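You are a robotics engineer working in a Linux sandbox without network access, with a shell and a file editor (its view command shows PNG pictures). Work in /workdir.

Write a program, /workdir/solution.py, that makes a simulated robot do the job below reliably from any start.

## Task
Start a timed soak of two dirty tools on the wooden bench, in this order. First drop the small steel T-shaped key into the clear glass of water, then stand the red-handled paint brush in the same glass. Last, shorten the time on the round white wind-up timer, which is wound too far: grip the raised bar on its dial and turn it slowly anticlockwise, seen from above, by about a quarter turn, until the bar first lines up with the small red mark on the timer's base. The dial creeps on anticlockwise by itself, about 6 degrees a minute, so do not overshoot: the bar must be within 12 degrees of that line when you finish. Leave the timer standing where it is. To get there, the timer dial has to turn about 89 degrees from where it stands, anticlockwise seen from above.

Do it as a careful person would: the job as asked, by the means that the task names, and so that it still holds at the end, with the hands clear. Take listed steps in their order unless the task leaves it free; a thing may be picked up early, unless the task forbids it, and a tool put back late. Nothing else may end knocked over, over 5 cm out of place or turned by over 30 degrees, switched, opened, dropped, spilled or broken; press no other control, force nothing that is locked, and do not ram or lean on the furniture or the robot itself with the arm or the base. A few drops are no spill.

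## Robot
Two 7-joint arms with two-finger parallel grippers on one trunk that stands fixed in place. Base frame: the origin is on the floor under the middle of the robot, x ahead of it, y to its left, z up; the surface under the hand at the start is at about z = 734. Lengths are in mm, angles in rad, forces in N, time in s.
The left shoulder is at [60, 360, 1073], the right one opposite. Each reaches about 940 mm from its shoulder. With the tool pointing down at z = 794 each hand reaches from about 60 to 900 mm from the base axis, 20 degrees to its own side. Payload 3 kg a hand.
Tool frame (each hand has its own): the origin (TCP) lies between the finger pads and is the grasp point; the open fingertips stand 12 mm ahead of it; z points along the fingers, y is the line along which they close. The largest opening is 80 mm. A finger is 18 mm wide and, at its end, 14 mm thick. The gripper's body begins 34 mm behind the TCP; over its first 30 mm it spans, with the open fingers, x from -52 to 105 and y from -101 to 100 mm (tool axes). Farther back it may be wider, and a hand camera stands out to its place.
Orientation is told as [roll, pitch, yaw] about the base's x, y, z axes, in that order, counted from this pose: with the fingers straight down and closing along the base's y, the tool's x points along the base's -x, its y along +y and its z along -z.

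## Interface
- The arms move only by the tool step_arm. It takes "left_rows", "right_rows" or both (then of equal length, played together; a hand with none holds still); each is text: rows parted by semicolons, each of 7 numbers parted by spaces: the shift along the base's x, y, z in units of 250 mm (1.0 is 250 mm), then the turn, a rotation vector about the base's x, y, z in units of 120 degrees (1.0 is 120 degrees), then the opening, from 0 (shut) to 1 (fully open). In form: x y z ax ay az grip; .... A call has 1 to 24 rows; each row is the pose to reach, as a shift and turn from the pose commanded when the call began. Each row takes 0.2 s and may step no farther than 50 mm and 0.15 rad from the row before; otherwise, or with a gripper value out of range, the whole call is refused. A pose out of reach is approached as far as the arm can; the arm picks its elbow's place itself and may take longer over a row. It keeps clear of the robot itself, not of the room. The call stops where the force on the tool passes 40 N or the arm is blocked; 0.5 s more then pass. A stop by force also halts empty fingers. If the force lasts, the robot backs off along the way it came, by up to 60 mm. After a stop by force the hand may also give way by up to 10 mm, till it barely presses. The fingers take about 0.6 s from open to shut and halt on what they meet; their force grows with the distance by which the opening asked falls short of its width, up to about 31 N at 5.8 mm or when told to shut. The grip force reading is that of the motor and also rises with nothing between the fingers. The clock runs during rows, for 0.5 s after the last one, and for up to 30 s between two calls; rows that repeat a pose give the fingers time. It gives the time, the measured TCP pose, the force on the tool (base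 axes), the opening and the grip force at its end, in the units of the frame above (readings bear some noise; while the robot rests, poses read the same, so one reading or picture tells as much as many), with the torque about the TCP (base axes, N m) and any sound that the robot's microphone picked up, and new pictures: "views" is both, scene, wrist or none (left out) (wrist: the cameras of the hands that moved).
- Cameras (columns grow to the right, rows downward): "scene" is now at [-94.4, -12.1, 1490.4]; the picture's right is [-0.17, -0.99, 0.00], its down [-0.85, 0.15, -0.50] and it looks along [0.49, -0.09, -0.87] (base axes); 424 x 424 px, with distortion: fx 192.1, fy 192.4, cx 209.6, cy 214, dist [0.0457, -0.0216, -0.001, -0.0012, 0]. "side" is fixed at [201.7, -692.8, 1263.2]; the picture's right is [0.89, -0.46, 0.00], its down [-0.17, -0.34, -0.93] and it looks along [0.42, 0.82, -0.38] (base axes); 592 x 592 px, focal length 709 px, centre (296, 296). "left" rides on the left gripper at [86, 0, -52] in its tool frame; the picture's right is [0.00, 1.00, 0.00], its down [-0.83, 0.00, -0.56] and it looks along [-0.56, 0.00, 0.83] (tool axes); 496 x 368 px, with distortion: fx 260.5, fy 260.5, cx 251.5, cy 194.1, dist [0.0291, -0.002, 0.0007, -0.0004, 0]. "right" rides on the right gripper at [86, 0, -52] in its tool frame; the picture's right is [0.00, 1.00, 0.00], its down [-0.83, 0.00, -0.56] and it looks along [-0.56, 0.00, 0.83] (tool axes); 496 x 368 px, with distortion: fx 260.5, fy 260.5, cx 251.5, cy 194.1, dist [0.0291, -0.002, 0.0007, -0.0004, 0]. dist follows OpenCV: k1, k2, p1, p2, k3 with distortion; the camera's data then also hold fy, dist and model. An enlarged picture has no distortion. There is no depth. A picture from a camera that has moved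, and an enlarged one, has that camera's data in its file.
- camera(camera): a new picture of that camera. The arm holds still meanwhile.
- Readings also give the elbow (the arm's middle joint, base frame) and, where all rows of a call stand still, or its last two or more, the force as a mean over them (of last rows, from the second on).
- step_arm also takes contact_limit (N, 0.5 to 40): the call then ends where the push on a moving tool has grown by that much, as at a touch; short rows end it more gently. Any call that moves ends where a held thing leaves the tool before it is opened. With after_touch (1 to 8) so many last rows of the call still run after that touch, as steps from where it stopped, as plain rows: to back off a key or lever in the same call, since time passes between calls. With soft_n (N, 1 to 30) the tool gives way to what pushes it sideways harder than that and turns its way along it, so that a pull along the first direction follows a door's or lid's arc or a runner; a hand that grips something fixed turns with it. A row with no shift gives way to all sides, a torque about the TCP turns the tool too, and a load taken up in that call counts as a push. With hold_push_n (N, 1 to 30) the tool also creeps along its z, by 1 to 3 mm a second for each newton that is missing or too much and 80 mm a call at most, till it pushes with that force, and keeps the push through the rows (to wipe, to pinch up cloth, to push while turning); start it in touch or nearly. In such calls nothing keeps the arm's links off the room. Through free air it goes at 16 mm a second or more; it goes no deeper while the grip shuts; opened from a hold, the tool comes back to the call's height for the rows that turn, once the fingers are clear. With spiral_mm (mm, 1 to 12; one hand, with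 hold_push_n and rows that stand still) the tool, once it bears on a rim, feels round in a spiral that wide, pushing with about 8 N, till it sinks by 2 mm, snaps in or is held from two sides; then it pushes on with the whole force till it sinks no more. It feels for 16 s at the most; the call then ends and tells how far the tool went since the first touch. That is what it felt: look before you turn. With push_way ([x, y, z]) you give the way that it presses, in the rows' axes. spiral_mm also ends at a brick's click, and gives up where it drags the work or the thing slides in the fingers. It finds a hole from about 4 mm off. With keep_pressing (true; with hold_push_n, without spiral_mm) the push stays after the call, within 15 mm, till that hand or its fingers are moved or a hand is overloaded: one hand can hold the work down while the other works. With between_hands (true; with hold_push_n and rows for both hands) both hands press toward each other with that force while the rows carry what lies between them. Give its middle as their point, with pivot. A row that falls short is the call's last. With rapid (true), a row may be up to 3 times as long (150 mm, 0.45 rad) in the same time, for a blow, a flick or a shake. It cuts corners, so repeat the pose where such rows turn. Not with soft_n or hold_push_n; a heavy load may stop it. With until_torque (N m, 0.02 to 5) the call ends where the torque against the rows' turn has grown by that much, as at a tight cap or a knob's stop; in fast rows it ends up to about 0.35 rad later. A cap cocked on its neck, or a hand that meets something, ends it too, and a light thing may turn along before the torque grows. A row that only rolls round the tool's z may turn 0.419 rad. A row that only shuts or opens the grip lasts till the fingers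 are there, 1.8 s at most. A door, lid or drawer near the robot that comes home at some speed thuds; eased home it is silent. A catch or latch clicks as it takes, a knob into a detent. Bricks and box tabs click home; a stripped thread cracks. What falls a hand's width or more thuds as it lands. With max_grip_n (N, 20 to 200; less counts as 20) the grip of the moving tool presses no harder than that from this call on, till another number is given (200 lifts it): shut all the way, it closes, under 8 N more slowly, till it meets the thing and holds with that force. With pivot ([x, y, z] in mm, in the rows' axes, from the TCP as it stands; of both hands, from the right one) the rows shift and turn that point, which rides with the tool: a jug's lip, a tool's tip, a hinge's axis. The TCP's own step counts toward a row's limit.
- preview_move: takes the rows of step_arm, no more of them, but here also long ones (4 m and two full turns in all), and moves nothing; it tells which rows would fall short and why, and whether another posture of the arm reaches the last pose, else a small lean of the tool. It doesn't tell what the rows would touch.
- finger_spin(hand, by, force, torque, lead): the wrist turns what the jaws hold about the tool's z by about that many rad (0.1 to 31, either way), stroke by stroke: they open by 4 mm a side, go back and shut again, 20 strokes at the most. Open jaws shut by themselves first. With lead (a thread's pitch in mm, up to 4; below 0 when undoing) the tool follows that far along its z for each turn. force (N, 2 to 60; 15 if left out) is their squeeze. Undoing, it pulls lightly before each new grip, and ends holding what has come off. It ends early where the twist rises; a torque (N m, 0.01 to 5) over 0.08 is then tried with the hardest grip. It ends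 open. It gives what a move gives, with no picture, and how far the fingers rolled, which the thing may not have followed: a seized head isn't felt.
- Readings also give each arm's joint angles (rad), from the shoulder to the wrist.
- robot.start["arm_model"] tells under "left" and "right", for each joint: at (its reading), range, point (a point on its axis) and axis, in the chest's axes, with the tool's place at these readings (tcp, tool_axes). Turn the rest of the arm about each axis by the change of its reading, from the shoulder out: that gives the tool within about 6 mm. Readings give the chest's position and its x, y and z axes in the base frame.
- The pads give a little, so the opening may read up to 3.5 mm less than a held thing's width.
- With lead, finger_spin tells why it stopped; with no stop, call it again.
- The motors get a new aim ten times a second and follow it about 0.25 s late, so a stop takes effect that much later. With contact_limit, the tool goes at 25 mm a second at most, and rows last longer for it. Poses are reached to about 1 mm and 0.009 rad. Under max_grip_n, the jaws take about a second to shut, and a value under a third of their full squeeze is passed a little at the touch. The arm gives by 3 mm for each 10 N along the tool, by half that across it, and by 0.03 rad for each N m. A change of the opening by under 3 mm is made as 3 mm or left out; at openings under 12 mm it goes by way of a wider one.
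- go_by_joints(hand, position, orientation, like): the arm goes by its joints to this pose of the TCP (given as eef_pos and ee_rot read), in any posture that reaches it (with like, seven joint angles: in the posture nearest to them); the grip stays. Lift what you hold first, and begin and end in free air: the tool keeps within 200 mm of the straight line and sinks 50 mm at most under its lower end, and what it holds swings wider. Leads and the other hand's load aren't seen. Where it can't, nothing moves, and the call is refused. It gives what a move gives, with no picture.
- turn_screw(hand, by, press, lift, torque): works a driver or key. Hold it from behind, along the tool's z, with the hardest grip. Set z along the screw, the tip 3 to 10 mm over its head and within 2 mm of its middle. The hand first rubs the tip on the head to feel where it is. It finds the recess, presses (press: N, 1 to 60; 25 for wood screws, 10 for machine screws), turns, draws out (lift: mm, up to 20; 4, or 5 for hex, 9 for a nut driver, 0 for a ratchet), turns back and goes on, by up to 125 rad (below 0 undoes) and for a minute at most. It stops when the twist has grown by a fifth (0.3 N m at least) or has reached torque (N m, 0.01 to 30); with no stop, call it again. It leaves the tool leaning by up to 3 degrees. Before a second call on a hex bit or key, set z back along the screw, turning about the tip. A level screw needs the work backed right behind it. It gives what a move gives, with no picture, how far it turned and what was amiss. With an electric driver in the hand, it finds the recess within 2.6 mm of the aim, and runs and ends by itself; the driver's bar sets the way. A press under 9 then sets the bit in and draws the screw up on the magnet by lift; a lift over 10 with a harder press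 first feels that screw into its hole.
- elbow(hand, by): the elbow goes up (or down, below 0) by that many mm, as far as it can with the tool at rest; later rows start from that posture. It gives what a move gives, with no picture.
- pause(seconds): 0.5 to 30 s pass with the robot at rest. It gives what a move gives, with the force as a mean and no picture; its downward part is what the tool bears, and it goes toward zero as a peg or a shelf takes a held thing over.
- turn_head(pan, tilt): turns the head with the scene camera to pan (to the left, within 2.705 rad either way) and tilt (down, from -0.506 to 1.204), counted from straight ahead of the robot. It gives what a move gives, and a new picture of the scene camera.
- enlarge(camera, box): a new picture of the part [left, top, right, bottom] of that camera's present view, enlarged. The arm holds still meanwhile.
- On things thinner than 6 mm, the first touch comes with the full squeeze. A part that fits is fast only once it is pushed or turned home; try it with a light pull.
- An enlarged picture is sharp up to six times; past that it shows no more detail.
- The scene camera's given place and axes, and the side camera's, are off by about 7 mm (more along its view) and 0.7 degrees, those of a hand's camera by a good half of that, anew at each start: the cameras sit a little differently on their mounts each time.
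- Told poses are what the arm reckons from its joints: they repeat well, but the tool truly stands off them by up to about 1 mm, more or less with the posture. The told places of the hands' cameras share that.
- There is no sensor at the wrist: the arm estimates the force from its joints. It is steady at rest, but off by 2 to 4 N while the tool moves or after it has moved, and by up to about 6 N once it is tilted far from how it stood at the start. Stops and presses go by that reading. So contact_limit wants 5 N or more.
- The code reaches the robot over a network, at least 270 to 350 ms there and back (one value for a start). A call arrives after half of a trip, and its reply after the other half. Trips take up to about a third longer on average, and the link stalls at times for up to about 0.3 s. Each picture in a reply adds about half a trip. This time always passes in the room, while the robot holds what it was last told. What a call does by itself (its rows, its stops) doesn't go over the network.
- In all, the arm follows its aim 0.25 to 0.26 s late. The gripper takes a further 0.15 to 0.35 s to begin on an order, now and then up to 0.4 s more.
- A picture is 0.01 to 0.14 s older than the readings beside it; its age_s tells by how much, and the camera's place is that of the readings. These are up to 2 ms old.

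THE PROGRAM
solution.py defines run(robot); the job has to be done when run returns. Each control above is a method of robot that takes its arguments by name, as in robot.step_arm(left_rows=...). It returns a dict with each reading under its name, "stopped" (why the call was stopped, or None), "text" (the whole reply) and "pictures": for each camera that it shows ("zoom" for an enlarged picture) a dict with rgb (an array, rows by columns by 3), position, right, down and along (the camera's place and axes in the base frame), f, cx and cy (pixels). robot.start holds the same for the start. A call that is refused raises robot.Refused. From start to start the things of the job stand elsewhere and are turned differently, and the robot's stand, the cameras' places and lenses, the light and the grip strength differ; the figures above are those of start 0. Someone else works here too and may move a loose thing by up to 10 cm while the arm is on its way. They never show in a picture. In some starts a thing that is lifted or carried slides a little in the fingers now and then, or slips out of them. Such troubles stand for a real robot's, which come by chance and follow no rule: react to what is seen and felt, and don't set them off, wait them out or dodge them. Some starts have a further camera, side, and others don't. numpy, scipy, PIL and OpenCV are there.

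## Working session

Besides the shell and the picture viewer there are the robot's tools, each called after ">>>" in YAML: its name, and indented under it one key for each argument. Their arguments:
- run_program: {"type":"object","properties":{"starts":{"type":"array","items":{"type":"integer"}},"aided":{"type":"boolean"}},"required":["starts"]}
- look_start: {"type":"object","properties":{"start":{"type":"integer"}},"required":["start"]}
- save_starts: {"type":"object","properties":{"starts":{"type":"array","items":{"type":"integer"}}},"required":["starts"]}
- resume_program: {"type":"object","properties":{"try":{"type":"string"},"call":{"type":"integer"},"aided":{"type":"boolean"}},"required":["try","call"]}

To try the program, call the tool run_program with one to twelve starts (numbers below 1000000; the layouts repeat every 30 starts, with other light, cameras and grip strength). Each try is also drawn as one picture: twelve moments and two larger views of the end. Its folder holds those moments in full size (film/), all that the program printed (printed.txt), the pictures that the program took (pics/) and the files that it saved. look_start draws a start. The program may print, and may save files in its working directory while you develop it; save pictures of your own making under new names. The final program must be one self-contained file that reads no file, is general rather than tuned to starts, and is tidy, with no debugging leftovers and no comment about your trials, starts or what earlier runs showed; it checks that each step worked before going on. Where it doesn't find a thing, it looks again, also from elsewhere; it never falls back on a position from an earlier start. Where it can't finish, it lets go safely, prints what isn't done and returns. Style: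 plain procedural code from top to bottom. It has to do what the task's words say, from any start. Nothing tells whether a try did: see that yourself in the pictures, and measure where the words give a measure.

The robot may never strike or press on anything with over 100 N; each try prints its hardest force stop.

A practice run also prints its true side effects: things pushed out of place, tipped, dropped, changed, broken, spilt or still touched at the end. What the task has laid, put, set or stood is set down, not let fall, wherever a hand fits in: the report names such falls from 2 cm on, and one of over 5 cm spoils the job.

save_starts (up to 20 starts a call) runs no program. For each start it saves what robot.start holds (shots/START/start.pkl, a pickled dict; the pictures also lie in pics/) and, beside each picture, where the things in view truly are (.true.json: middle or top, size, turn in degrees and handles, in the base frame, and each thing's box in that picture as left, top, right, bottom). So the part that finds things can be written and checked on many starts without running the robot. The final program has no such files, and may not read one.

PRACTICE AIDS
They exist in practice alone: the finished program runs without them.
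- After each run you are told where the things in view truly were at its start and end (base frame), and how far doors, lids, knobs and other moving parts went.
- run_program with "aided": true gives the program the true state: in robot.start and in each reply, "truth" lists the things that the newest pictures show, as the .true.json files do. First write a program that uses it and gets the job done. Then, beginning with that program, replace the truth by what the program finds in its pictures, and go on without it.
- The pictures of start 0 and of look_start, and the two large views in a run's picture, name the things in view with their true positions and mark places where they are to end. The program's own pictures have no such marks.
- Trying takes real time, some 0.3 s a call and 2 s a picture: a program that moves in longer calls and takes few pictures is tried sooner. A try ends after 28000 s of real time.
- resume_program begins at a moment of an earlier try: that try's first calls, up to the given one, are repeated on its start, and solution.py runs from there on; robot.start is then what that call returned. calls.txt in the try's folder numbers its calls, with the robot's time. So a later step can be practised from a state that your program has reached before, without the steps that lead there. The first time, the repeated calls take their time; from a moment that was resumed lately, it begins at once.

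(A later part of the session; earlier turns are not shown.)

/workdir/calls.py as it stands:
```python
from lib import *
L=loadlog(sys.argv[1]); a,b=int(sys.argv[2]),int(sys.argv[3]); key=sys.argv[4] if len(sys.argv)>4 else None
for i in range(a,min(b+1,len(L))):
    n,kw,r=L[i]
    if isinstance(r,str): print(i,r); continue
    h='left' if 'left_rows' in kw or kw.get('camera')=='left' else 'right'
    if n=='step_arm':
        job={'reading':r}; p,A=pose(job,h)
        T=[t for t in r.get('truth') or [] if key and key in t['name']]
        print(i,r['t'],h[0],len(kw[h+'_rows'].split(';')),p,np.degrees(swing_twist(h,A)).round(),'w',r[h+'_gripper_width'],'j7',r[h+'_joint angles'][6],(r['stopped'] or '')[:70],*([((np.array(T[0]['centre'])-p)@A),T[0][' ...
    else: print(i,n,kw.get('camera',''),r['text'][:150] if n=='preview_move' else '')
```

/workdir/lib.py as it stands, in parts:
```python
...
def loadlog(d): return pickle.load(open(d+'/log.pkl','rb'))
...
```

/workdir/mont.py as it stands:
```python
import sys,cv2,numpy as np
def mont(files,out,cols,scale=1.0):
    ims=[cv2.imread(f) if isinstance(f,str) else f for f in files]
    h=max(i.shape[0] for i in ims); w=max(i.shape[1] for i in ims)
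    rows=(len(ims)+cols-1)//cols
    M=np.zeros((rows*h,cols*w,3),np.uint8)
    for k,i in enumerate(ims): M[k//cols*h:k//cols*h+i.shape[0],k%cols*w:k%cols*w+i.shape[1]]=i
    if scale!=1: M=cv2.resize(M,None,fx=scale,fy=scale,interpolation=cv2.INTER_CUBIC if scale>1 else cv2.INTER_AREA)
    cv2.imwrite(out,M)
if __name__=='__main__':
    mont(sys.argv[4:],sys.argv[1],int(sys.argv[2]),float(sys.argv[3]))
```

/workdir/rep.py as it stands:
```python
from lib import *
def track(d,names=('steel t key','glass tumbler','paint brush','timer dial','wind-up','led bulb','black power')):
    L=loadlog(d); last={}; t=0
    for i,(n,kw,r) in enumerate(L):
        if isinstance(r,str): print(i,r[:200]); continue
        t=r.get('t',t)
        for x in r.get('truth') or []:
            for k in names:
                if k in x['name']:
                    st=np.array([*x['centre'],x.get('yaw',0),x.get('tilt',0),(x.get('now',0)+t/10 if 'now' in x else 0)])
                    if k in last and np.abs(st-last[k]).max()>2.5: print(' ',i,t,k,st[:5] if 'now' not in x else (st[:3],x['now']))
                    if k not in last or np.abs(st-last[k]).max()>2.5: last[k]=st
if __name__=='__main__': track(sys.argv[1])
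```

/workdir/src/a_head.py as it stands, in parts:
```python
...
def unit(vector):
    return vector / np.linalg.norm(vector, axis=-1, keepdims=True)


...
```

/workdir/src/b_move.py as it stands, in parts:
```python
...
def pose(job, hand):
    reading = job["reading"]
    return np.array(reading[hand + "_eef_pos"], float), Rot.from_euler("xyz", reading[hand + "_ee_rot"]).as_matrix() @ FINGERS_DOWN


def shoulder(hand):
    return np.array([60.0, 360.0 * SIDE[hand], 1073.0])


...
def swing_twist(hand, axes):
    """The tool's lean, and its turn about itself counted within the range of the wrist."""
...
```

```bash
cd /workdir && python3 - <<'E'
from lib import *
L=loadlog('runs/023_start207')
print(L[0][2]['arm_model']['right'])
for i in list(range(10,70))+[78,87,96]:
    n,kw,r=L[i]
    if n=='step_arm' and 'right_rows' in kw:
        job={'reading':r}; p,A=pose(job,'right'); print(i,p,np.degrees(swing_twist('right',A)).round(),r['right_joint angles'],r['right_elbow'],(r['stopped'] or '')[:60])
print(L[63][2]['text']); print(L[67][2]['text'][-600:]); print(L[84][2]['text'][-400:])
E
```

```text
{'at': [0.15307, -0.19146, 0.11467, 2.20453, 0.02409, 1.12731, 0.25587], 'range': [[-2.86234, 2.86234], [-1.72788, 1.72788], [-2.86234, 2.86234], [0.10472, 3.03687], [-2.86234, 2.86234], [-0.57596, 3.12414], [-3.64774, 2.07694]], 'point': [[60.0, -360.0, 0.0], [60.0, -360.0, 0.0], [0.6, -369.2, 310.2], [78.7, -347.6, 325.8], [448.0, -249.1, 235.6], [448.0, -249.1, 235.6], [533.2, -226.8, 128.6]], 'axis': [[0.0, 0.0, 1.0], [-0.1525, 0.9883, 0.0], [-0.188, -0.029, 0.9817], [-0.2626, 0.9647, -0.0218], [0.874, 0.2282, -0.429], [-0.2526, 0.9676, 0.0], [0.0001, 0.0, -1.0]], 'slides': [False, False, False, False, False, False, False], 'tcp': [533.2, -226.8, 28.6], 'tool_axes': [[-1.0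, 0.0005, -0.0001], [0.0005, 1.0, 0.0], [0.0001, 0.0, -1.0]]}
15 [650.7 -29.  963.7] [  8.   8. -45.] [0.34, 0.538, 0.15, 1.587, 0.136, 1.089, 1.189] [275.1, -270.8, 1302.9] 
17 [628.1 -57.9 964.4] [ 1. -5. 10.] [0.291, 0.367, 0.218, 1.888, -0.141, 0.819, 0.414] [235.0, -289.1, 1338.8] 
19 [656.7 -76.  963.6] [-8.  5. 60.] [0.22, 0.548, 0.305, 1.571, -0.265, 1.203, -0.438] [280.9, -284.9, 1302.0] 
21 [688.8 -85.9 964.1] [ -4.  -2. 115.] [0.066, 0.567, 0.442, 1.602, -0.372, 1.047, -1.372] [290.0, -308.9, 1299.9] 
23 [681.8 -51.8 964. ] [ -4. -22. 170.] [0.045, 0.485, 0.49, 1.827, -0.749, 0.682, -1.969] [270.0, -311.0, 1318.8] 
25 [690.5 -32.7 963.7] [ 10. -11. 225.] [-0.236, 0.667, 0.822, 1.719, -0.571, 0.75, -3.131] [307.1, -357.0, 1286.8] 
28 [678.7 -48.1 861.8] [ -0.   0. 207.] [-0.063, 0.82, 0.653, 1.588, -0.586, 0.941, -2.829] [337.9, -326.9, 1240.9] 
30 [678.4 -48.4 862.3] [ -0.   0. 207.] [-0.065, 0.819, 0.654, 1.59, -0.585, 0.939, -2.831] [338.0, -328.0, 1241.2] 
31 [678.7 -48.6 862.2] [ -0.   0. 207.] [-0.065, 0.819, 0.654, 1.588, -0.585, 0.939, -2.831] [338.0, -328.0, 1241.2] 
32 [679.6 -49.6 746.9] [  0.  -0. 207.] [0.005, 1.025, 0.55, 1.52, -0.674, 0.789, -2.796] [365.9, -315.1, 1177.1] stopped in row 17 (right hand): the force on the tool change
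33 [678.9 -49.4 747. ] [  0.  -0. 207.] [0.005, 1.023, 0.552, 1.525, -0.675, 0.787, -2.794] [366.0, -315.1, 1178.0] 
34 [678.9 -49.3 746.9] [ -0.  -0. 207.] [0.01, 1.023, 0.548, 1.52, -0.675, 0.796, -2.793] [365.8, -313.9, 1176.9] 
35 [678.7 -49.4 776.9] [  0.  -0. 208.] [-0.016, 0.963, 0.576, 1.557, -0.654, 0.817, -2.801] [359.9, -320.0, 1197.1] stopped in row 5 (right hand): the held thing left the tool;
36 [678.5 -49.5 872.7] [  0.  -0. 208.] [-0.077, 0.799, 0.663, 1.599, -0.572, 0.942, -2.84] [335.0, -330.3, 1247.1] 
37 [639.1  17.8 961.8] [  4.  -8. 207.] [-0.058, 0.604, 0.745, 1.724, -0.553, 0.859, -2.71] [291.9, -317.0, 1299.0] 
39 [727.8  16.9 961.1] [  4.  -8. 207.] [0.051, 0.838, 0.675, 1.314, -0.578, 1.021, -2.833] [335.1, -295.1, 1237.0] 
41 [ 728.8 -111.8  962.9] [  4.  -8. 208.] [-0.239, 0.663, 0.719, 1.625, -0.518, 0.883, -2.978] [309.0, -365.0, 1283.9] 
43 [ 638.8 -113.   962.3] [  4.  -8. 208.] [-0.372, 0.422, 0.817, 2.0, -0.443, 0.726, -2.929] [251.0, -370.1, 1337.9] 
46 [678.8 -48.5 860.8] [  0.   0. 206.] [-0.063, 0.822, 0.653, 1.585, -0.578, 0.942, -2.813] [339.0, -328.1, 1240.0] 
47 [678.7 -48.9 861. ] [  0.   0. 206.] [-0.065, 0.82, 0.653, 1.587, -0.578, 0.941, -2.813] [339.0, -328.1, 1240.0] 
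48 [678.6 -48.9 860.9] [ -0.  -0. 206.] [-0.063, 0.817, 0.649, 1.593, -0.585, 0.932, -2.808] [337.8, -328.0, 1241.8] 
49 [678.4 -49.9 746.8] [ -0.  -0. 206.] [0.009, 1.019, 0.546, 1.527, -0.675, 0.789, -2.77] [365.8, -314.0, 1178.0] stopped in row 16 (right hand): the force on the tool change
50 [678.3 -49.  746.7] [  0.   0. 206.] [0.009, 1.025, 0.55, 1.517, -0.668, 0.799, -2.777] [366.0, -314.0, 1177.1] 
51 [678.4 -49.3 746.8] [  0.   0. 206.] [0.009, 1.025, 0.55, 1.518, -0.668, 0.799, -2.777] [366.0, -314.0, 1177.1] 
52 [678.4 -49.4 776.9] [ -0.  -0. 206.] [-0.01, 0.962, 0.572, 1.555, -0.654, 0.82, -2.775] [358.9, -318.0, 1197.2] 
53 [678.5 -49.6 872.3] [ -0.  -0. 206.] [-0.07, 0.798, 0.658, 1.597, -0.572, 0.946, -2.815] [334.9, -329.1, 1247.2] 
54 [ 560.3 -110.7  906.3] [  2.  -4. 206.] [-0.377, 0.367, 0.834, 2.222, -0.452, 0.644, -2.824] [236.0, -364.0, 1348.0] 
56 [587.4 -97.4 872.4] [ 15. -31. 206.] [0.188, 0.447, 0.122, 2.07, -2.098, -0.051, -1.21] [265.2, -310.9, 1322.9] 
57 [587.7 -96.6 837.8] [ 16. -31. 206.] [0.061, 0.543, 0.272, 2.032, -2.258, 0.023, -1.089] [289.1, -324.1, 1303.0] 
59 [587.7 -96.4 838. ] [ 16. -31. 206.] [0.054, 0.541, 0.281, 2.033, -2.271, 0.031, -1.082] [289.1, -325.1, 1303.1] 
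60 [587.4 -96.7 881.9] [ 16. -31. 206.] [0.208, 0.428, 0.094, 2.077, -2.061, -0.073, -1.234] [260.0, -309.9, 1325.9] 
61 [ 548.7 -116.   900.7] [  8. -17. 206.] [0.89, 0.532, -0.6, 1.857, -2.543, -0.565, -0.522] [234.0, -218.9, 1310.9] 
67 [ 547.8 -117.5  928.8] [  9. -18. 206.] [0.709, 0.442, -0.335, 1.824, -2.861, -0.571, -0.246] [234.0, -247.0, 1325.0] 
69 [ 546.3 -117.4  938.1] [  9. -18. 206.] [0.717, 0.419, -0.342, 1.833, -2.864, -0.572, -0.243] [228.2, -250.0, 1330.0] 
78 [ 541.8 -128.9  963.2] [ 10. -20. 205.] [0.737, 0.342, -0.379, 1.881, -2.868, -0.572, -0.234] [211.8, -263.0, 1344.9] 
87 [ 539.  -141.1  965.2] [ 10. -20. 203.] [0.73, 0.319, -0.391, 1.909, -2.862, -0.569, -0.223] [209.1, -268.9, 1349.0] 
96 [ 533.9 -171.4  969.3] [  9. -19. 197.] [0.702, 0.276, -0.421, 1.965, -2.847, -0.574, -0.208] [202.8, -284.0, 1357.1] 
right hand would fall short: row 1, 2, 3, 4, 5, 6 (row 1: joint 5, 6 at its end (1 is at the shoulder); short by 22.0 mm and 0.384 rad; another posture of the arm reaches the last pose)
81]
right_contact_force: [-1.4, -2.2, -0.1]
right_torque: [0.18, -0.26, -0.18]
right_gripper_width: 80.0
right_grip_force: 0.0
right_joint angles: [0.709, 0.442, -0.335, 1.824, -2.861, -0.571, -0.246]
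right_elbow: [234.0, -247.0, 1325.0]
right hand out of reach, approached as far as the arm can: row 2 (row 2: joint 5, 6 at its end (1 is at the shoulder); short by 33.0 mm and 0.017 rad)
right joints allow a turn about the tool's z of: [2.443, -3.316]
chest position: [-0.1, -0.0, 1073.1]
chest axes: [[1.0, 0.0, -0.0001], [0.0, 1.0, -0.0001], [0.0001, 0.0001, 1.0]]
head pan, tilt: [-0.169, 0.908]
, -1.5, 1.0]
right_torque: [0.18, -0.24, -0.08]
right_gripper_width: 80.0
right_grip_force: 0.1
right_joint angles: [0.738, 0.342, -0.379, 1.881, -2.868, -0.572, -0.234]
right_elbow: [211.8, -263.0, 1344.9]
left joints allow a turn about the tool's z of: [4.363, 0.0]
chest position: [-0.1, -0.1, 1073.1]
chest axes: [[1.0, 0.0, 0.0], [0.0, 1.0, 0.0], [0.0, 0.0, 1.0]]
head pan, tilt: [-0.169, 0.908]
```

```bash
cd /workdir && cat > v5.py <<'E'
from lib import *
import os
def bend(hand,places,axes):
    along=axes[...,2]; to_wrist=places-207*along-shoulder(hand)
    across = unit(to_wrist - (to_wrist * along).sum(-1, keepdims=True) * along)
    arm=to_wrist-88*across; d=np.linalg.norm(arm,axis=-1)
    slope=np.arcsin(-arm[...,2]/d)+np.arccos(np.clip((d*d+393**2-326**2)/(2*393*d),-1,1))
    out=unit(arm*[1,1,0]); 
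    return -(along*out).sum(-1)*np.sin(slope)-along[...,2]*np.cos(slope)
def bend2(hand,places,axes):
    along=axes[...,2]; arm=places-207*along-shoulder(hand); out=unit(arm*[1,1,0]); arm=arm-88*out; d=np.linalg.norm(arm,axis=-1)
    slope=np.arcsin(-arm[...,2]/d)+np.arccos(np.clip((d*d+393**2-326**2)/(2*393*d),-1,1))
    return -(along*out).sum(-1)*np.sin(slope)-along[...,2]*np.cos(slope)
R=[]
for d in sorted(glob.glob('runs/018_*')+glob.glob('runs/02[23]_*')):
    L=loadlog(d)
    for i,(n,kw,r) in enumerate(L):
        if n=='step_arm' and not isinstance(r,str):
            h='left' if 'left_rows' in kw else 'right'; p,A=pose({'reading':r},h); j=r[h+'_joint angles']
            R.append((d[5:],i,h,p,np.degrees(swing_twist(h,A)),j[4],j[5],np.sin(j[5])*np.cos(j[4]),bend(h,p,A),bend2(h,p,A)))
a=np.array([r[5:] for r in R]); ok=np.array(['207' not in r[0] for r in R]); print(len(R),np.std((a[:,2]-a[:,3])[ok]),np.mean((a[:,2]-a[:,3])[ok]),np.std((a[:,2]-a[:,4])[ok]),np.mean((a[:,2]-a[:,4])[ok]))
seen=set()
for r in R:
    key=(r[0],r[2],tuple((r[4]/15).round()))
    if (r[7]<0.22 or r[9]<0.2) and key not in seen and not ('207' in r[0] and r[1]>62): seen.add(key); print(*r[:5],*np.round(r[5:],2))
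E
python3 v5.py
```

```text
1461 0.13832818195310512 -0.12479319163489974 0.14009187275515977 -0.12836664114599713
018_start129 59 right [618.2  25.7 874.4] [ 29.9 -33.7 221.6] -2.21 0.13 -0.08 -0.18 -0.11
018_start132 28 right [525.8 -83.2 865.6] [ 13.5 -23.3 209.9] -1.38 -0.04 -0.01 0.06 0.14
018_start132 61 right [504.7 -29.2 903.1] [  9.7 -16.8 209.1] -0.74 0.26 0.19 0.37 0.44
018_start132 78 right [ 526.5   24.2 1024.5] [ 74.9  42.8 -60.1] 1.24 1.49 0.32 0.18 0.16
018_start132 84 right [ 525.8   26.2 1024.9] [ 78.1  42.5 -67.7] 1.28 1.5 0.28 0.13 0.12
018_start150 61 right [ 527.2  -26.3 1023.7] [ 83.9  48.  -60.1] 1.33 1.74 0.24 0.13 0.11
018_start150 67 right [ 527.5  -25.1 1007.8] [ 82.2  50.9 -54. ] 1.29 1.75 0.27 0.16 0.13
022_start184 28 right [580.4 -29.2 865.2] [ 15.6 -32.4 205.4] -1.89 0.07 -0.02 -0.07 0.02
022_start184 61 right [ 577.4   73.9 1027.1] [ 78.2  45.4 -59.9] 1.25 1.49 0.32 0.09 0.08
022_start187 99 right [ 527.7   23.3 1030.8] [ 77.6  44.6 -60.2] 1.27 1.54 0.29 0.15 0.13
022_start193 64 right [ 578.2   22.7 1023.7] [ 57.4  34.2 -33.2] 1.56 1.87 0.01 0.44 0.43
022_start193 65 right [ 577.3   22.3 1023.9] [ 74.8  43.5 -59.9] 1.75 2.05 -0.16 0.19 0.17
022_start193 74 right [568.4  39.6 913. ] [ 65.8  38.2 -60.2] 1.54 1.73 0.03 0.3 0.29
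022_start194 64 right [ 578.    23.7 1026.1] [ 60.4  35.7 -33.6] 1.58 1.88 -0.01 0.4 0.39
022_start194 65 right [ 577.5   22.8 1026. ] [ 78.6  45.9 -60. ] 1.8 2.1 -0.19 0.13 0.12
022_start194 86 right [ 575.4   25.5 1011.9] [ 83.1  46.7 -63. ] 1.86 2.13 -0.24 0.07 0.06
022_start198 62 right [ 627.8   23.8 1027.1] [ 79.4  45.5 -60.5] 0.84 1.37 0.66 0.11 0.1
023_start191 39 right [563.4  27.5 875.8] [ -6.3 -44.5 171.9] -1.56 0.64 0.01 0.1 0.15
023_start195 39 right [574.2   1.5 875.3] [ 14.3 -42.3 198.4] -2.15 0.26 -0.14 -0.22 -0.13
023_start203 28 right [564.6 -84.7 863.5] [  9.1 -26.  199. ] -1.4 0.13 0.02 0.1 0.18
023_start203 61 right [ 578.4   20.9 1023.2] [ 79.   45.6 -59.8] 1.21 1.56 0.35 0.13 0.12
023_start205 173 right [ 578.6   22.9 1027.7] [ 60.   35.2 -33.4] 1.57 1.88 -0.0 0.41 0.39
023_start205 174 right [ 579.    22.7 1026.7] [ 78.9  45.9 -60. ] 1.78 2.09 -0.18 0.13 0.11
023_start206 28 right [507.9 -75.1 865.6] [  7.4 -25.9 196.2] -1.54 0.21 0.01 0.07 0.16
023_start206 32 right [507.8 -74.5 749.9] [  7.6 -26.2 196.2] -2.08 0.34 -0.16 -0.18 -0.13
023_start206 78 right [ 531.6   15.6 1000.2] [ 82.8  47.5 -60.3] 1.2 1.5 0.36 0.1 0.08
023_start207 56 right [587.4 -97.4 872.4] [ 15.2 -31.4 206.4] -2.1 -0.05 0.03 -0.08 0.02
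```

```bash
cd /workdir && cat blocked.py; python3 blocked.py runs/023_start205; python3 calls.py runs/023_start205 26 50 key | cut -c1-250; python3 rep.py runs/023_start205 | head -20
```

```text
from lib import *
def box_dist(P,t):
    c=np.array(t['centre']); s=np.array(t['size'])/2; R=Rot.from_euler('z',t['yaw'],degrees=True).as_matrix()
    q=np.abs((P-c)@R)-s
for d in sys.argv[1:]:
    L=loadlog(d); T={}
    for i,(n,kw,r) in enumerate(L):
        if isinstance(r,str): continue
        for t in r.get('truth') or []: T[t['name']]=t
        if n=='step_arm' and r['stopped'] and 'left the tool' not in r['stopped']:
            h='left' if 'left_rows' in kw else 'right'; job={'reading':r,'z':734.,'handle':[],'glass':np.array(T['glass tumbler']['centre'][:2])}
            p,A=pose(job,h)
            if p[2]-734-tcp_height(np.arccos(-A[2,2]))<3 or abs(p[2]-779)<3 and np.linalg.norm(p[:2]-T['timer dial']['centre'][:2])<9: continue
            B=np.vstack([body_points(),finger_points(np.array([width(job,h)]))[0]]); P=placed(B,p,A)
            g=room_from_glass(job,P[:,None]); out=[('glass',g.min(),B[g.argmin()])]
            for k,t in T.items():
                if 'size' in t and 'yaw' in t and 'glass' not in k:
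                    g=box_dist(P,t); out.append((k[-10:],g.min(),B[g.argmin()]))
            out.sort(key=lambda x:x[1])
            print(d[-8:],i,p,np.degrees(swing_twist(h,A)).round(),r[h+'_contact_force'],r['stopped'][28:62],[(k,round(float(g),1),b.round().tolist()) for k,g,b in out[:2]])
start205 37 [668.1  -2.  790.8] [  -8.    5. -121.] [-0.4, 0.1, 0.3] : the force on the tool changed by [('g led bulb', -11.9, [96.0, -12.0, -47.0]), ('glass', 0.3, [-10.0, -56.0, -34.0])]
start205 53 [666.8  -1.5 756. ] [-20.  18.  49.] [0.2, -0.7, 0.4] ): the force on the tool changed b [('g led bulb', -6.3, [-62.0, 20.0, -112.0]), ('teel t key', 0.6, [-9.0, 14.0, 11.0])]
start205 70 [666.8  -2.  753.7] [-20.  18.  49.] [0.8, -0.9, 0.8] ): the force on the tool changed b [('g led bulb', -8.3, [-62.0, 43.0, -112.0]), ('teel t key', -1.7, [-9.0, -14.0, 11.0])]
start205 90 [668.4   0.1 756.2] [-20.  18.  48.] [-0.1, -0.1, 1.1] ): the force on the tool changed b [('g led bulb', -6.3, [-62.0, 20.0, -112.0]), ('teel t key', 0.8, [-9.0, -14.0, 11.0])]
start205 107 [669.1   0.1 756.4] [-20.  18.  47.] [-0.8, -0.9, 1.8] ): the force on the tool changed b [('g led bulb', -5.5, [-62.0, 20.0, -112.0]), ('teel t key', 1.0, [-9.0, -14.0, 11.0])]
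start205 124 [669.4  -0.6 756.2] [-20.  19.  47.] [0.8, 1.0, 0.2] ): the force on the tool changed b [('g led bulb', -6.5, [-62.0, 20.0, -112.0]), ('teel t key', 0.7, [-9.0, -14.0, 11.0])]
start205 143 [670.2  -6.3 752.7] [-20.  18.  48.] [-0.5, 1.1, 4.4] : the force on the tool passed its [('g led bulb', -9.5, [-62.0, 43.0, -112.0]), ('teel t key', -2.7, [-9.0, 5.0, 11.0])]
26 camera right 
27 preview_move  right hand would fall short: row 5, 6, 7, 8, 9 (row 5: joint 7 at its end (1 is at the shoulder); short by 2.0 mm and 2.286 rad; another posture of th
28 58.5 r 12 [ 504.7 -450.5 1055. ] [  0.   0. 149.] w 80.0 j7 -3.037  [ -85.4 -460.4  317.4] 90.0 0
29 preview_move  left hand would fall short: row 5, 6 (row 5: joint 2, 7 at its end (1 is at the shoulder); short by 13.0 mm and 0.716 rad; another posture of the arm 
30 preview_move  left hand would fall short: row 6, 7 (row 6: joint 2, 7 at its end (1 is at the shoulder); short by 8.0 mm and 0.559 rad; another posture of the arm r
31 preview_move  right hand would fall short: row 5, 6 (row 5: joint 7 at its end (1 is at the shoulder); short by 11.0 mm and 0.663 rad; another posture of the arm re
32 preview_move  every row is in reach
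33 63.7 l 15 [668.3  -1.8 865.5] [  -8.    4. -121.] w 80.0 j7 -1.33  [ 11.6   3.1 127.3] 90.0 0
34 camera left 
35 66.2 l 1 [668.3  -1.8 865.6] [  -8.    4. -121.] w 24.8 j7 -1.33  [ 11.6   3.1 127.4] 90.0 0
36 67.2 l 1 [668.3  -1.7 865.6] [  -8.    4. -121.] w 24.8 j7 -1.33  [ 11.5   3.2 127.4] 90.0 0
37 71.4 l 18 [668.1  -2.  790.8] [  -8.    5. -121.] w 24.8 j7 -1.33 stopped in row 9 (left hand): the force on the tool changed by as much [ 0.1  4.  53.4] 90.0 0
38 73.2 l 5 [668.1  -2.1 821. ] [  -8.    5. -121.] w 24.8 j7 -1.33  [ 4.7  4.  83.3] 90.0 0
39 74.7 l 3 [667.7  -1.3 874.6] [  -8.    4. -121.] w 24.8 j7 -1.337  [ 12.4   3.8 136.3] 90.0 0
40 77.4 l 6 [621.5  53.  965.8] [   8.   -5. -121.] w 80.0 j7 -1.204  [-66.9  71.4 220.2] 90.0 0
41 camera left 
42 80.3 l 4 [712.6  56.8 965.6] [   8.   -5. -121.] w 80.0 j7 -1.316  [-115.7   -4.5  212.3] 90.0 0
43 camera left 
44 83.3 l 5 [712.4 -75.1 965.3] [   7.   -6. -130.] w 80.0 j7 -1.419  [-15.5 -75.9 227.7] 90.0 0
45 camera left 
46 86.2 l 4 [622.3 -76.8 964.5] [   7.   -6. -130.] w 80.0 j7 -1.223  [ 42.8  -7.7 236.1] 90.0 0
47 camera left 
48 preview_move  every row is in reach
49 93.6 l 22 [658.3 -15.8 965.7] [-15.  13.  15.] w 80.0 j7 0.759  [-73.8  47.2 210.4] 90.0 0
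50 96.2 l 8 [666.7  -1.1 864.6] [-20.  18.  49.] w 80.0 j7 1.204  [-51.   -6.7 116.1] 90.0 0
  143 294.8 steel t key [668. -11. 738.  49.   0.]
  147 300.3 steel t key [667.  -9. 738.  46.   0.]
  148 302.1 steel t key [667.  -9. 768.  46.   0.]
  149 303.8 steel t key [667.  -9. 864.  47.   0.]
  150 305.6 steel t key [619.  15. 898.  47.  23.]
  152 307.5 steel t key [595.  -9. 863.  47.  27.]
  153 309.6 steel t key [595. -10. 831.  47.  27.]
  155 311.5 steel t key [594.  -9. 750.  42.   0.]
  166 337.6 black power [658.  61. 749. 175.   0.]
  167 339.0 paint brush [619. 143. 745.  58.   3.]
  168 340.8 paint brush [619. 143. 775.  58.   3.]
  169 343.8 paint brush [ 619.  143. 1031.   58.    3.]
  170 346.2 paint brush [ 652.   82. 1044.   58.   13.]
  173 352.2 paint brush [627.  10. 973. -20.  54.]
  174 354.7 paint brush [588.  13. 953. -50.  74.]
  182 363.7 paint brush [584.  15. 937. -57.  75.]
  183 368.9 paint brush [583.  13. 834. -59.  62.]
  187 373.2 paint brush [578.  20. 829. -59.  55.]
  202 409.4 timer dial (array([ 718., -112.,  763.]), 182.8)
  203 411.2 timer dial (array([ 715., -112.,  763.]), 182.7)
```

```bash
cd /workdir && python3 calls.py runs/023_start207 100 290 brush | cut -c1-200 | grep -v camera | grep -v " r 9 \| r 8 \| r 7 " | head -70; python3 rep.py runs/023_start207 | tail -22
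```

```text
100 preview_move  right hand would fall short: row 1, 2, 3, 4, 5 (row 1: joint 5, 6 at its end (1 is at the shoulder); short by 45.0 mm and 0.611 rad; another posture o
101 preview_move  right hand would fall short: row 1, 2, 3, 4, 5 (row 1: joint 5, 6 at its end (1 is at the shoulder); short by 45.0 mm and 0.593 rad; another posture o
102 preview_move  right hand would fall short: row 1, 2, 3, 4, 5 (row 1: joint 5, 6 at its end (1 is at the shoulder); short by 44.0 mm and 0.559 rad; another posture o
103 preview_move  right hand would fall short: row 1, 2, 3, 4, 5 (row 1: joint 5, 6 at its end (1 is at the shoulder); short by 41.0 mm and 0.506 rad; another posture o
105 preview_move  every row is in reach
107 169.4 l 14 [568.8  25.2 862.4] [-3.  3. 43.] w 80.0 j7 0.897  [-90.2 -19.6 114.4] 31.0 0
108 171.0 l 1 [568.8  25.1 862.4] [-3.  3. 43.] w 30.4 j7 0.897  [-90.3 -19.5 114.4] 31.0 0
109 172.0 l 1 [569.8  23.9 862.5] [-4.  4. 43.] w 30.4 j7 0.892  [-91.7 -18.2 113.4] 31.0 0
110 178.3 l 19 [570.2  24.9 747.6] [-3.  4. 44.] w 30.4 j7 0.742 stopped in row 18 (left hand): the force on the tool changed by as muc [-79.9 -19.1  -0.4] 31.0 0
111 179.5 l 2 [575.8  27.8 747.7] [-3.  4. 44.] w 30.4 j7 0.737  [-73.9 -17.3   0.3] 31.0 0
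112 180.8 l 1 [575.7  27.9 747.7] [-3.  4. 44.] w 17.9 j7 0.737  [-77.   -5.3  -1. ] 39.0 1
113 182.6 l 5 [576.2  27.8 777.7] [-4.  4. 44.] w 17.9 j7 0.756  [-77.4  -5.6  -1.2] 39.0 1
114 185.6 l 11 [ 575.7   28.1 1031.9] [-3.  4. 44.] w 17.9 j7 1.004  [-76.9  -5.5  -0.8] 39.0 1
116 188.6 l 5 [ 611.3  -74.8 1031.8] [-3.  3. 43.] w 17.9 j7 1.096  [-77.1  -5.3  -0.4] 39.0 2
118 preview_move  left hand would fall short: row 3, 4, 5, 6, 7, 8 (row 3: the arm would meet the other arm; short by 0.0 mm and 0.209 rad; no clear posture reaches the
119 preview_move  left hand would fall short: row 3, 4, 5, 6, 7, 8 (row 3: the arm would meet the other arm; short by 0.0 mm and 0.279 rad; no clear posture reaches the
120 preview_move  left hand would fall short: row 3, 4, 5, 6, 7 (row 3: the arm would meet the other arm; short by 0.0 mm and 0.611 rad; no clear posture reaches the la
121 preview_move  left hand would fall short: row 3, 4, 5, 6, 7 (row 3: the arm would meet the other arm; short by 0.0 mm and 0.611 rad; no clear posture reaches the la
122 preview_move  left hand would fall short: row 3, 4, 5, 6, 7 (row 3: the arm would meet the other arm; short by 0.0 mm and 0.559 rad; no clear posture reaches the la
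123 preview_move  left hand would fall short: row 3, 4, 5, 6, 7, 8 (row 3: the arm would meet the other arm; short by 0.0 mm and 0.175 rad; no clear posture reaches the
124 preview_move  left hand would fall short: row 2, 3, 4, 5, 6 (row 2: the arm would meet the other arm; short by 0.0 mm and 0.14 rad; no clear posture reaches the las
125 preview_move  left hand would fall short: row 3, 4, 5, 6 (row 3: the arm would meet the other arm; short by 0.0 mm and 0.593 rad; no clear posture reaches the last 
126 preview_move  left hand would fall short: row 3, 4, 5, 6 (row 3: the arm is stretched; short by 1.0 mm and 0.314 rad; no clear posture reaches the last pose from he
127 preview_move  left hand would fall short: row 4, 5, 6 (row 4: joint 3 at its end (1 is at the shoulder); short by 2.0 mm and 0.279 rad; another posture of the arm r
128 preview_move  left hand would fall short: row 4, 5, 6, 7, 8, 9 (row 4: the arm would meet the other arm; short by 0.0 mm and 0.314 rad; no clear posture reaches the
129 preview_move  every row is in reach
130 197.1 l 18 [ 552.2 -116.3 1026.9] [-39.  68.  30.] w 17.6 j7 1.002  [-76.6  -5.7  -1.3] 16.0 74
131 preview_move  right hand would fall short: row 1, 2, 3, 4, 5 (row 1: joint 5, 6 at its end (1 is at the shoulder); short by 14.0 mm and 0.262 rad; another posture o
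132 preview_move  right hand would fall short: row 1, 2, 3, 4, 5, 6 (row 1: joint 5, 6 at its end (1 is at the shoulder); short by 25.0 mm and 0.384 rad; no clear postu
133 preview_move  right hand would fall short: row 1, 2, 3, 4, 5 (row 1: joint 5, 6 at its end (1 is at the shoulder); short by 20.0 mm and 0.349 rad; another posture o
134 preview_move  right hand would fall short: row 1, 2, 3, 4, 5, 6, 7 (row 1: joint 5, 6 at its end (1 is at the shoulder); short by 28.0 mm and 0.436 rad; no clear po
135 preview_move  right hand would fall short: row 1, 2, 3, 4, 5, 6, 7 (row 1: joint 5, 6 at its end (1 is at the shoulder); short by 36.0 mm and 0.559 rad; no clear po
136 preview_move  right hand would fall short: row 1, 2, 3, 4 (row 1: joint 5, 6 at its end (1 is at the shoulder); short by 24.0 mm and 0.506 rad; another posture of t
138 204.1 l 12 [ 615.3  -80.1 1030.5] [-2.  4. 30.] w 17.6 j7 0.726  [-78.7  -3.9   1.6] 28.0 1
140 preview_move  left hand would fall short: row 3, 4, 5, 6, 7, 8 (row 3: the arm would meet the other arm; short by 0.0 mm and 0.157 rad; no clear posture reaches the
141 preview_move  left hand would fall short: row 3, 4, 5, 6, 7 (row 3: the arm would meet the other arm; short by 0.0 mm and 0.541 rad; no clear posture reaches the la
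142 preview_move  left hand would fall short: row 3, 4, 5, 6, 7 (row 3: the arm would meet the other arm; short by 0.0 mm and 0.576 rad; no clear posture reaches the la
143 preview_move  left hand would fall short: row 3, 4, 5, 6, 7 (row 3: the arm would meet the other arm; short by 0.0 mm and 0.506 rad; no clear posture reaches the la
144 preview_move  left hand would fall short: row 2, 3, 4, 5, 6 (row 2: the arm would meet the other arm; short by 0.0 mm and 0.14 rad; no clear posture reaches the las
145 preview_move  left hand would fall short: row 3, 4, 5, 6, 7, 8 (row 3: the arm would meet the other arm; short by 0.0 mm and 0.07 rad; no clear posture reaches the 
146 preview_move  left hand would fall short: row 2, 3, 4, 5, 6 (row 2: the arm would meet the other arm; short by 0.0 mm and 0.052 rad; no clear posture reaches the la
147 preview_move  left hand would fall short: row 3, 4, 5, 6 (row 3: the arm is stretched; short by 0.0 mm and 0.401 rad; no clear posture reaches the last pose from he
148 preview_move  left hand would fall short: row 3, 4, 5, 6 (row 3: the arm is stretched; short by 0.0 mm and 0.314 rad; no clear posture reaches the last pose from he
149 preview_move  left hand would fall short: row 3, 4, 5 (row 3: the arm is stretched; short by 2.0 mm and 0.279 rad; another posture of the arm reaches the last pose)
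150 preview_move  left hand would fall short: row 4, 5, 6, 7, 8 (row 4: the arm would meet the other arm; short by 0.0 mm and 0.541 rad; no clear posture reaches the la
151 preview_move  every row is in reach
152 213.1 l 18 [ 552.6 -116.5 1026. ] [-40.  69.  30.] w 17.6 j7 1.002  [-78.1  -3.5   1.4] 19.0 76
153 preview_move  right hand would fall short: row 1, 2, 3, 4, 5 (row 1: joint 5, 6 at its end (1 is at the shoulder); short by 15.0 mm and 0.279 rad; another posture o
154 preview_move  right hand would fall short: row 1, 2, 3, 4, 5, 6 (row 1: joint 5, 6 at its end (1 is at the shoulder); short by 27.0 mm and 0.419 rad; no clear postu
155 preview_move  right hand would fall short: row 1, 2, 3, 4, 5 (row 1: joint 5, 6 at its end (1 is at the shoulder); short by 23.0 mm and 0.401 rad; another posture o
156 preview_move  right hand would fall short: row 1, 2, 3, 4, 5, 6 (row 1: joint 5, 6 at its end (1 is at the shoulder); short by 32.0 mm and 0.489 rad; no clear postu
157 preview_move  right hand would fall short: row 1, 2, 3, 4, 5, 6, 7 (row 1: joint 5, 6 at its end (1 is at the shoulder); short by 36.0 mm and 0.541 rad; no clear po
158 preview_move  right hand would fall short: row 1, 2, 3, 4 (row 1: joint 5, 6 at its end (1 is at the shoulder); short by 24.0 mm and 0.506 rad; another posture of t
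160 219.3 l 12 [ 615.1  -79.8 1032.6] [-2.  4. 30.] w 17.6 j7 0.71  [-78.7  -3.7   0.9] 27.0 1
162 preview_move  left hand would fall short: row 3, 4, 5, 6, 7, 8 (row 3: the arm would meet the other arm; short by 0.0 mm and 0.105 rad; no clear posture reaches the
163 preview_move  left hand would fall short: row 3, 4, 5, 6, 7 (row 3: the arm would meet the other arm; short by 0.0 mm and 0.471 rad; no clear posture reaches the la
164 preview_move  left hand would fall short: row 3, 4, 5, 6, 7 (row 3: the arm would meet the other arm; short by 0.0 mm and 0.489 rad; no clear posture reaches the la
165 preview_move  left hand would fall short: row 3, 4, 5, 6, 7 (row 3: the arm would meet the other arm; short by 0.0 mm and 0.471 rad; no clear posture reaches the la
166 preview_move  left hand would fall short: row 2, 3, 4, 5, 6 (row 2: the arm would meet the other arm; short by 0.0 mm and 0.07 rad; no clear posture reaches the las
167 preview_move  left hand would fall short: row 4, 5, 6, 7, 8 (row 4: the arm would meet the other arm; short by 0.0 mm and 0.646 rad; no clear posture reaches the la
168 preview_move  left hand would fall short: row 2, 3, 4, 5, 6 (row 2: the arm would meet the other arm; short by 0.0 mm and 0.07 rad; no clear posture reaches the las
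169 preview_move  left hand would fall short: row 3, 4, 5, 6 (row 3: the arm is stretched; short by 0.0 mm and 0.401 rad; no clear posture reaches the last pose from he
170 preview_move  left hand would fall short: row 3, 4, 5, 6 (row 3: the arm is stretched; short by 0.0 mm and 0.314 rad; no clear posture reaches the last pose from he
171 preview_move  left hand would fall short: row 3, 4, 5 (row 3: the arm is stretched; short by 2.0 mm and 0.297 rad; another posture of the arm reaches the last pose)
172 preview_move  left hand would fall short: row 4, 5, 6, 7, 8 (row 4: the arm would meet the other arm; short by 0.0 mm and 0.454 rad; no clear posture reaches the la
173 preview_move  every row is in reach
174 228.2 l 18 [ 552.3 -117.4 1026.1] [-40.  68.  30.] w 17.2 j7 1.004  [-79.9  -3.2   3.6] 22.0 78
175 preview_move  right hand would fall short: row 1, 2, 3, 4 (row 1: joint 5, 6 at its end (1 is at the shoulder); short by 21.0 mm and 0.419 rad; another posture of t
176 preview_move  right hand would fall short: row 1, 2, 3, 4, 5, 6 (row 1: joint 5, 6 at its end (1 is at the shoulder); short by 22.0 mm and 0.349 rad; no clear postu
177 preview_move  right hand would fall short: row 1, 2, 3, 4, 5 (row 1: joint 5, 6 at its end (1 is at the shoulder); short by 18.0 mm and 0.314 rad; another posture o
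  116 188.6 paint brush [ 671.  -26. 1027.   39.    2.]
  130 197.1 paint brush [ 569. -113.  952.   16.   74.]
  138 204.1 paint brush [ 685.  -44. 1023.   28.    1.]
  152 213.1 paint brush [ 566. -113.  949.   19.   76.]
  160 219.3 paint brush [ 685.  -44. 1026.   27.    1.]
  174 228.2 paint brush [ 564. -114.  947.   22.   78.]
  182 235.1 paint brush [ 636.   81. 1021.   41.    4.]
  183 244.6 paint brush [637.  81. 806.  41.   4.]
  184 249.4 paint brush [638.  85. 742.  43.   1.]
  211 293.8 paint brush [637.  86. 771.  43.   1.]
  212 295.4 paint brush [629.  71. 741.  44.   1.]
  238 332.9 paint brush [625.  75. 741.  48.   1.]
  239 334.7 paint brush [625.  75. 771.  48.   1.]
  240 337.8 paint brush [ 626.   75. 1026.   48.    1.]
  242 340.6 paint brush [ 658.  -11. 1023.   50.    1.]
  257 349.4 paint brush [ 562. -114.  945.   21.   78.]
  265 355.8 paint brush [ 691.  -40. 1019.   29.    4.]
  280 364.5 paint brush [ 561. -114.  939.   26.   79.]
  288 370.8 paint brush [ 690.  -38. 1019.   29.    4.]
  303 379.7 paint brush [ 560. -114.  939.   26.   79.]
  311 384.3 paint brush [498.  24. 614. 144. 126.]
  312 393.6 paint brush [349.  18.  18. -93.  90.]
```

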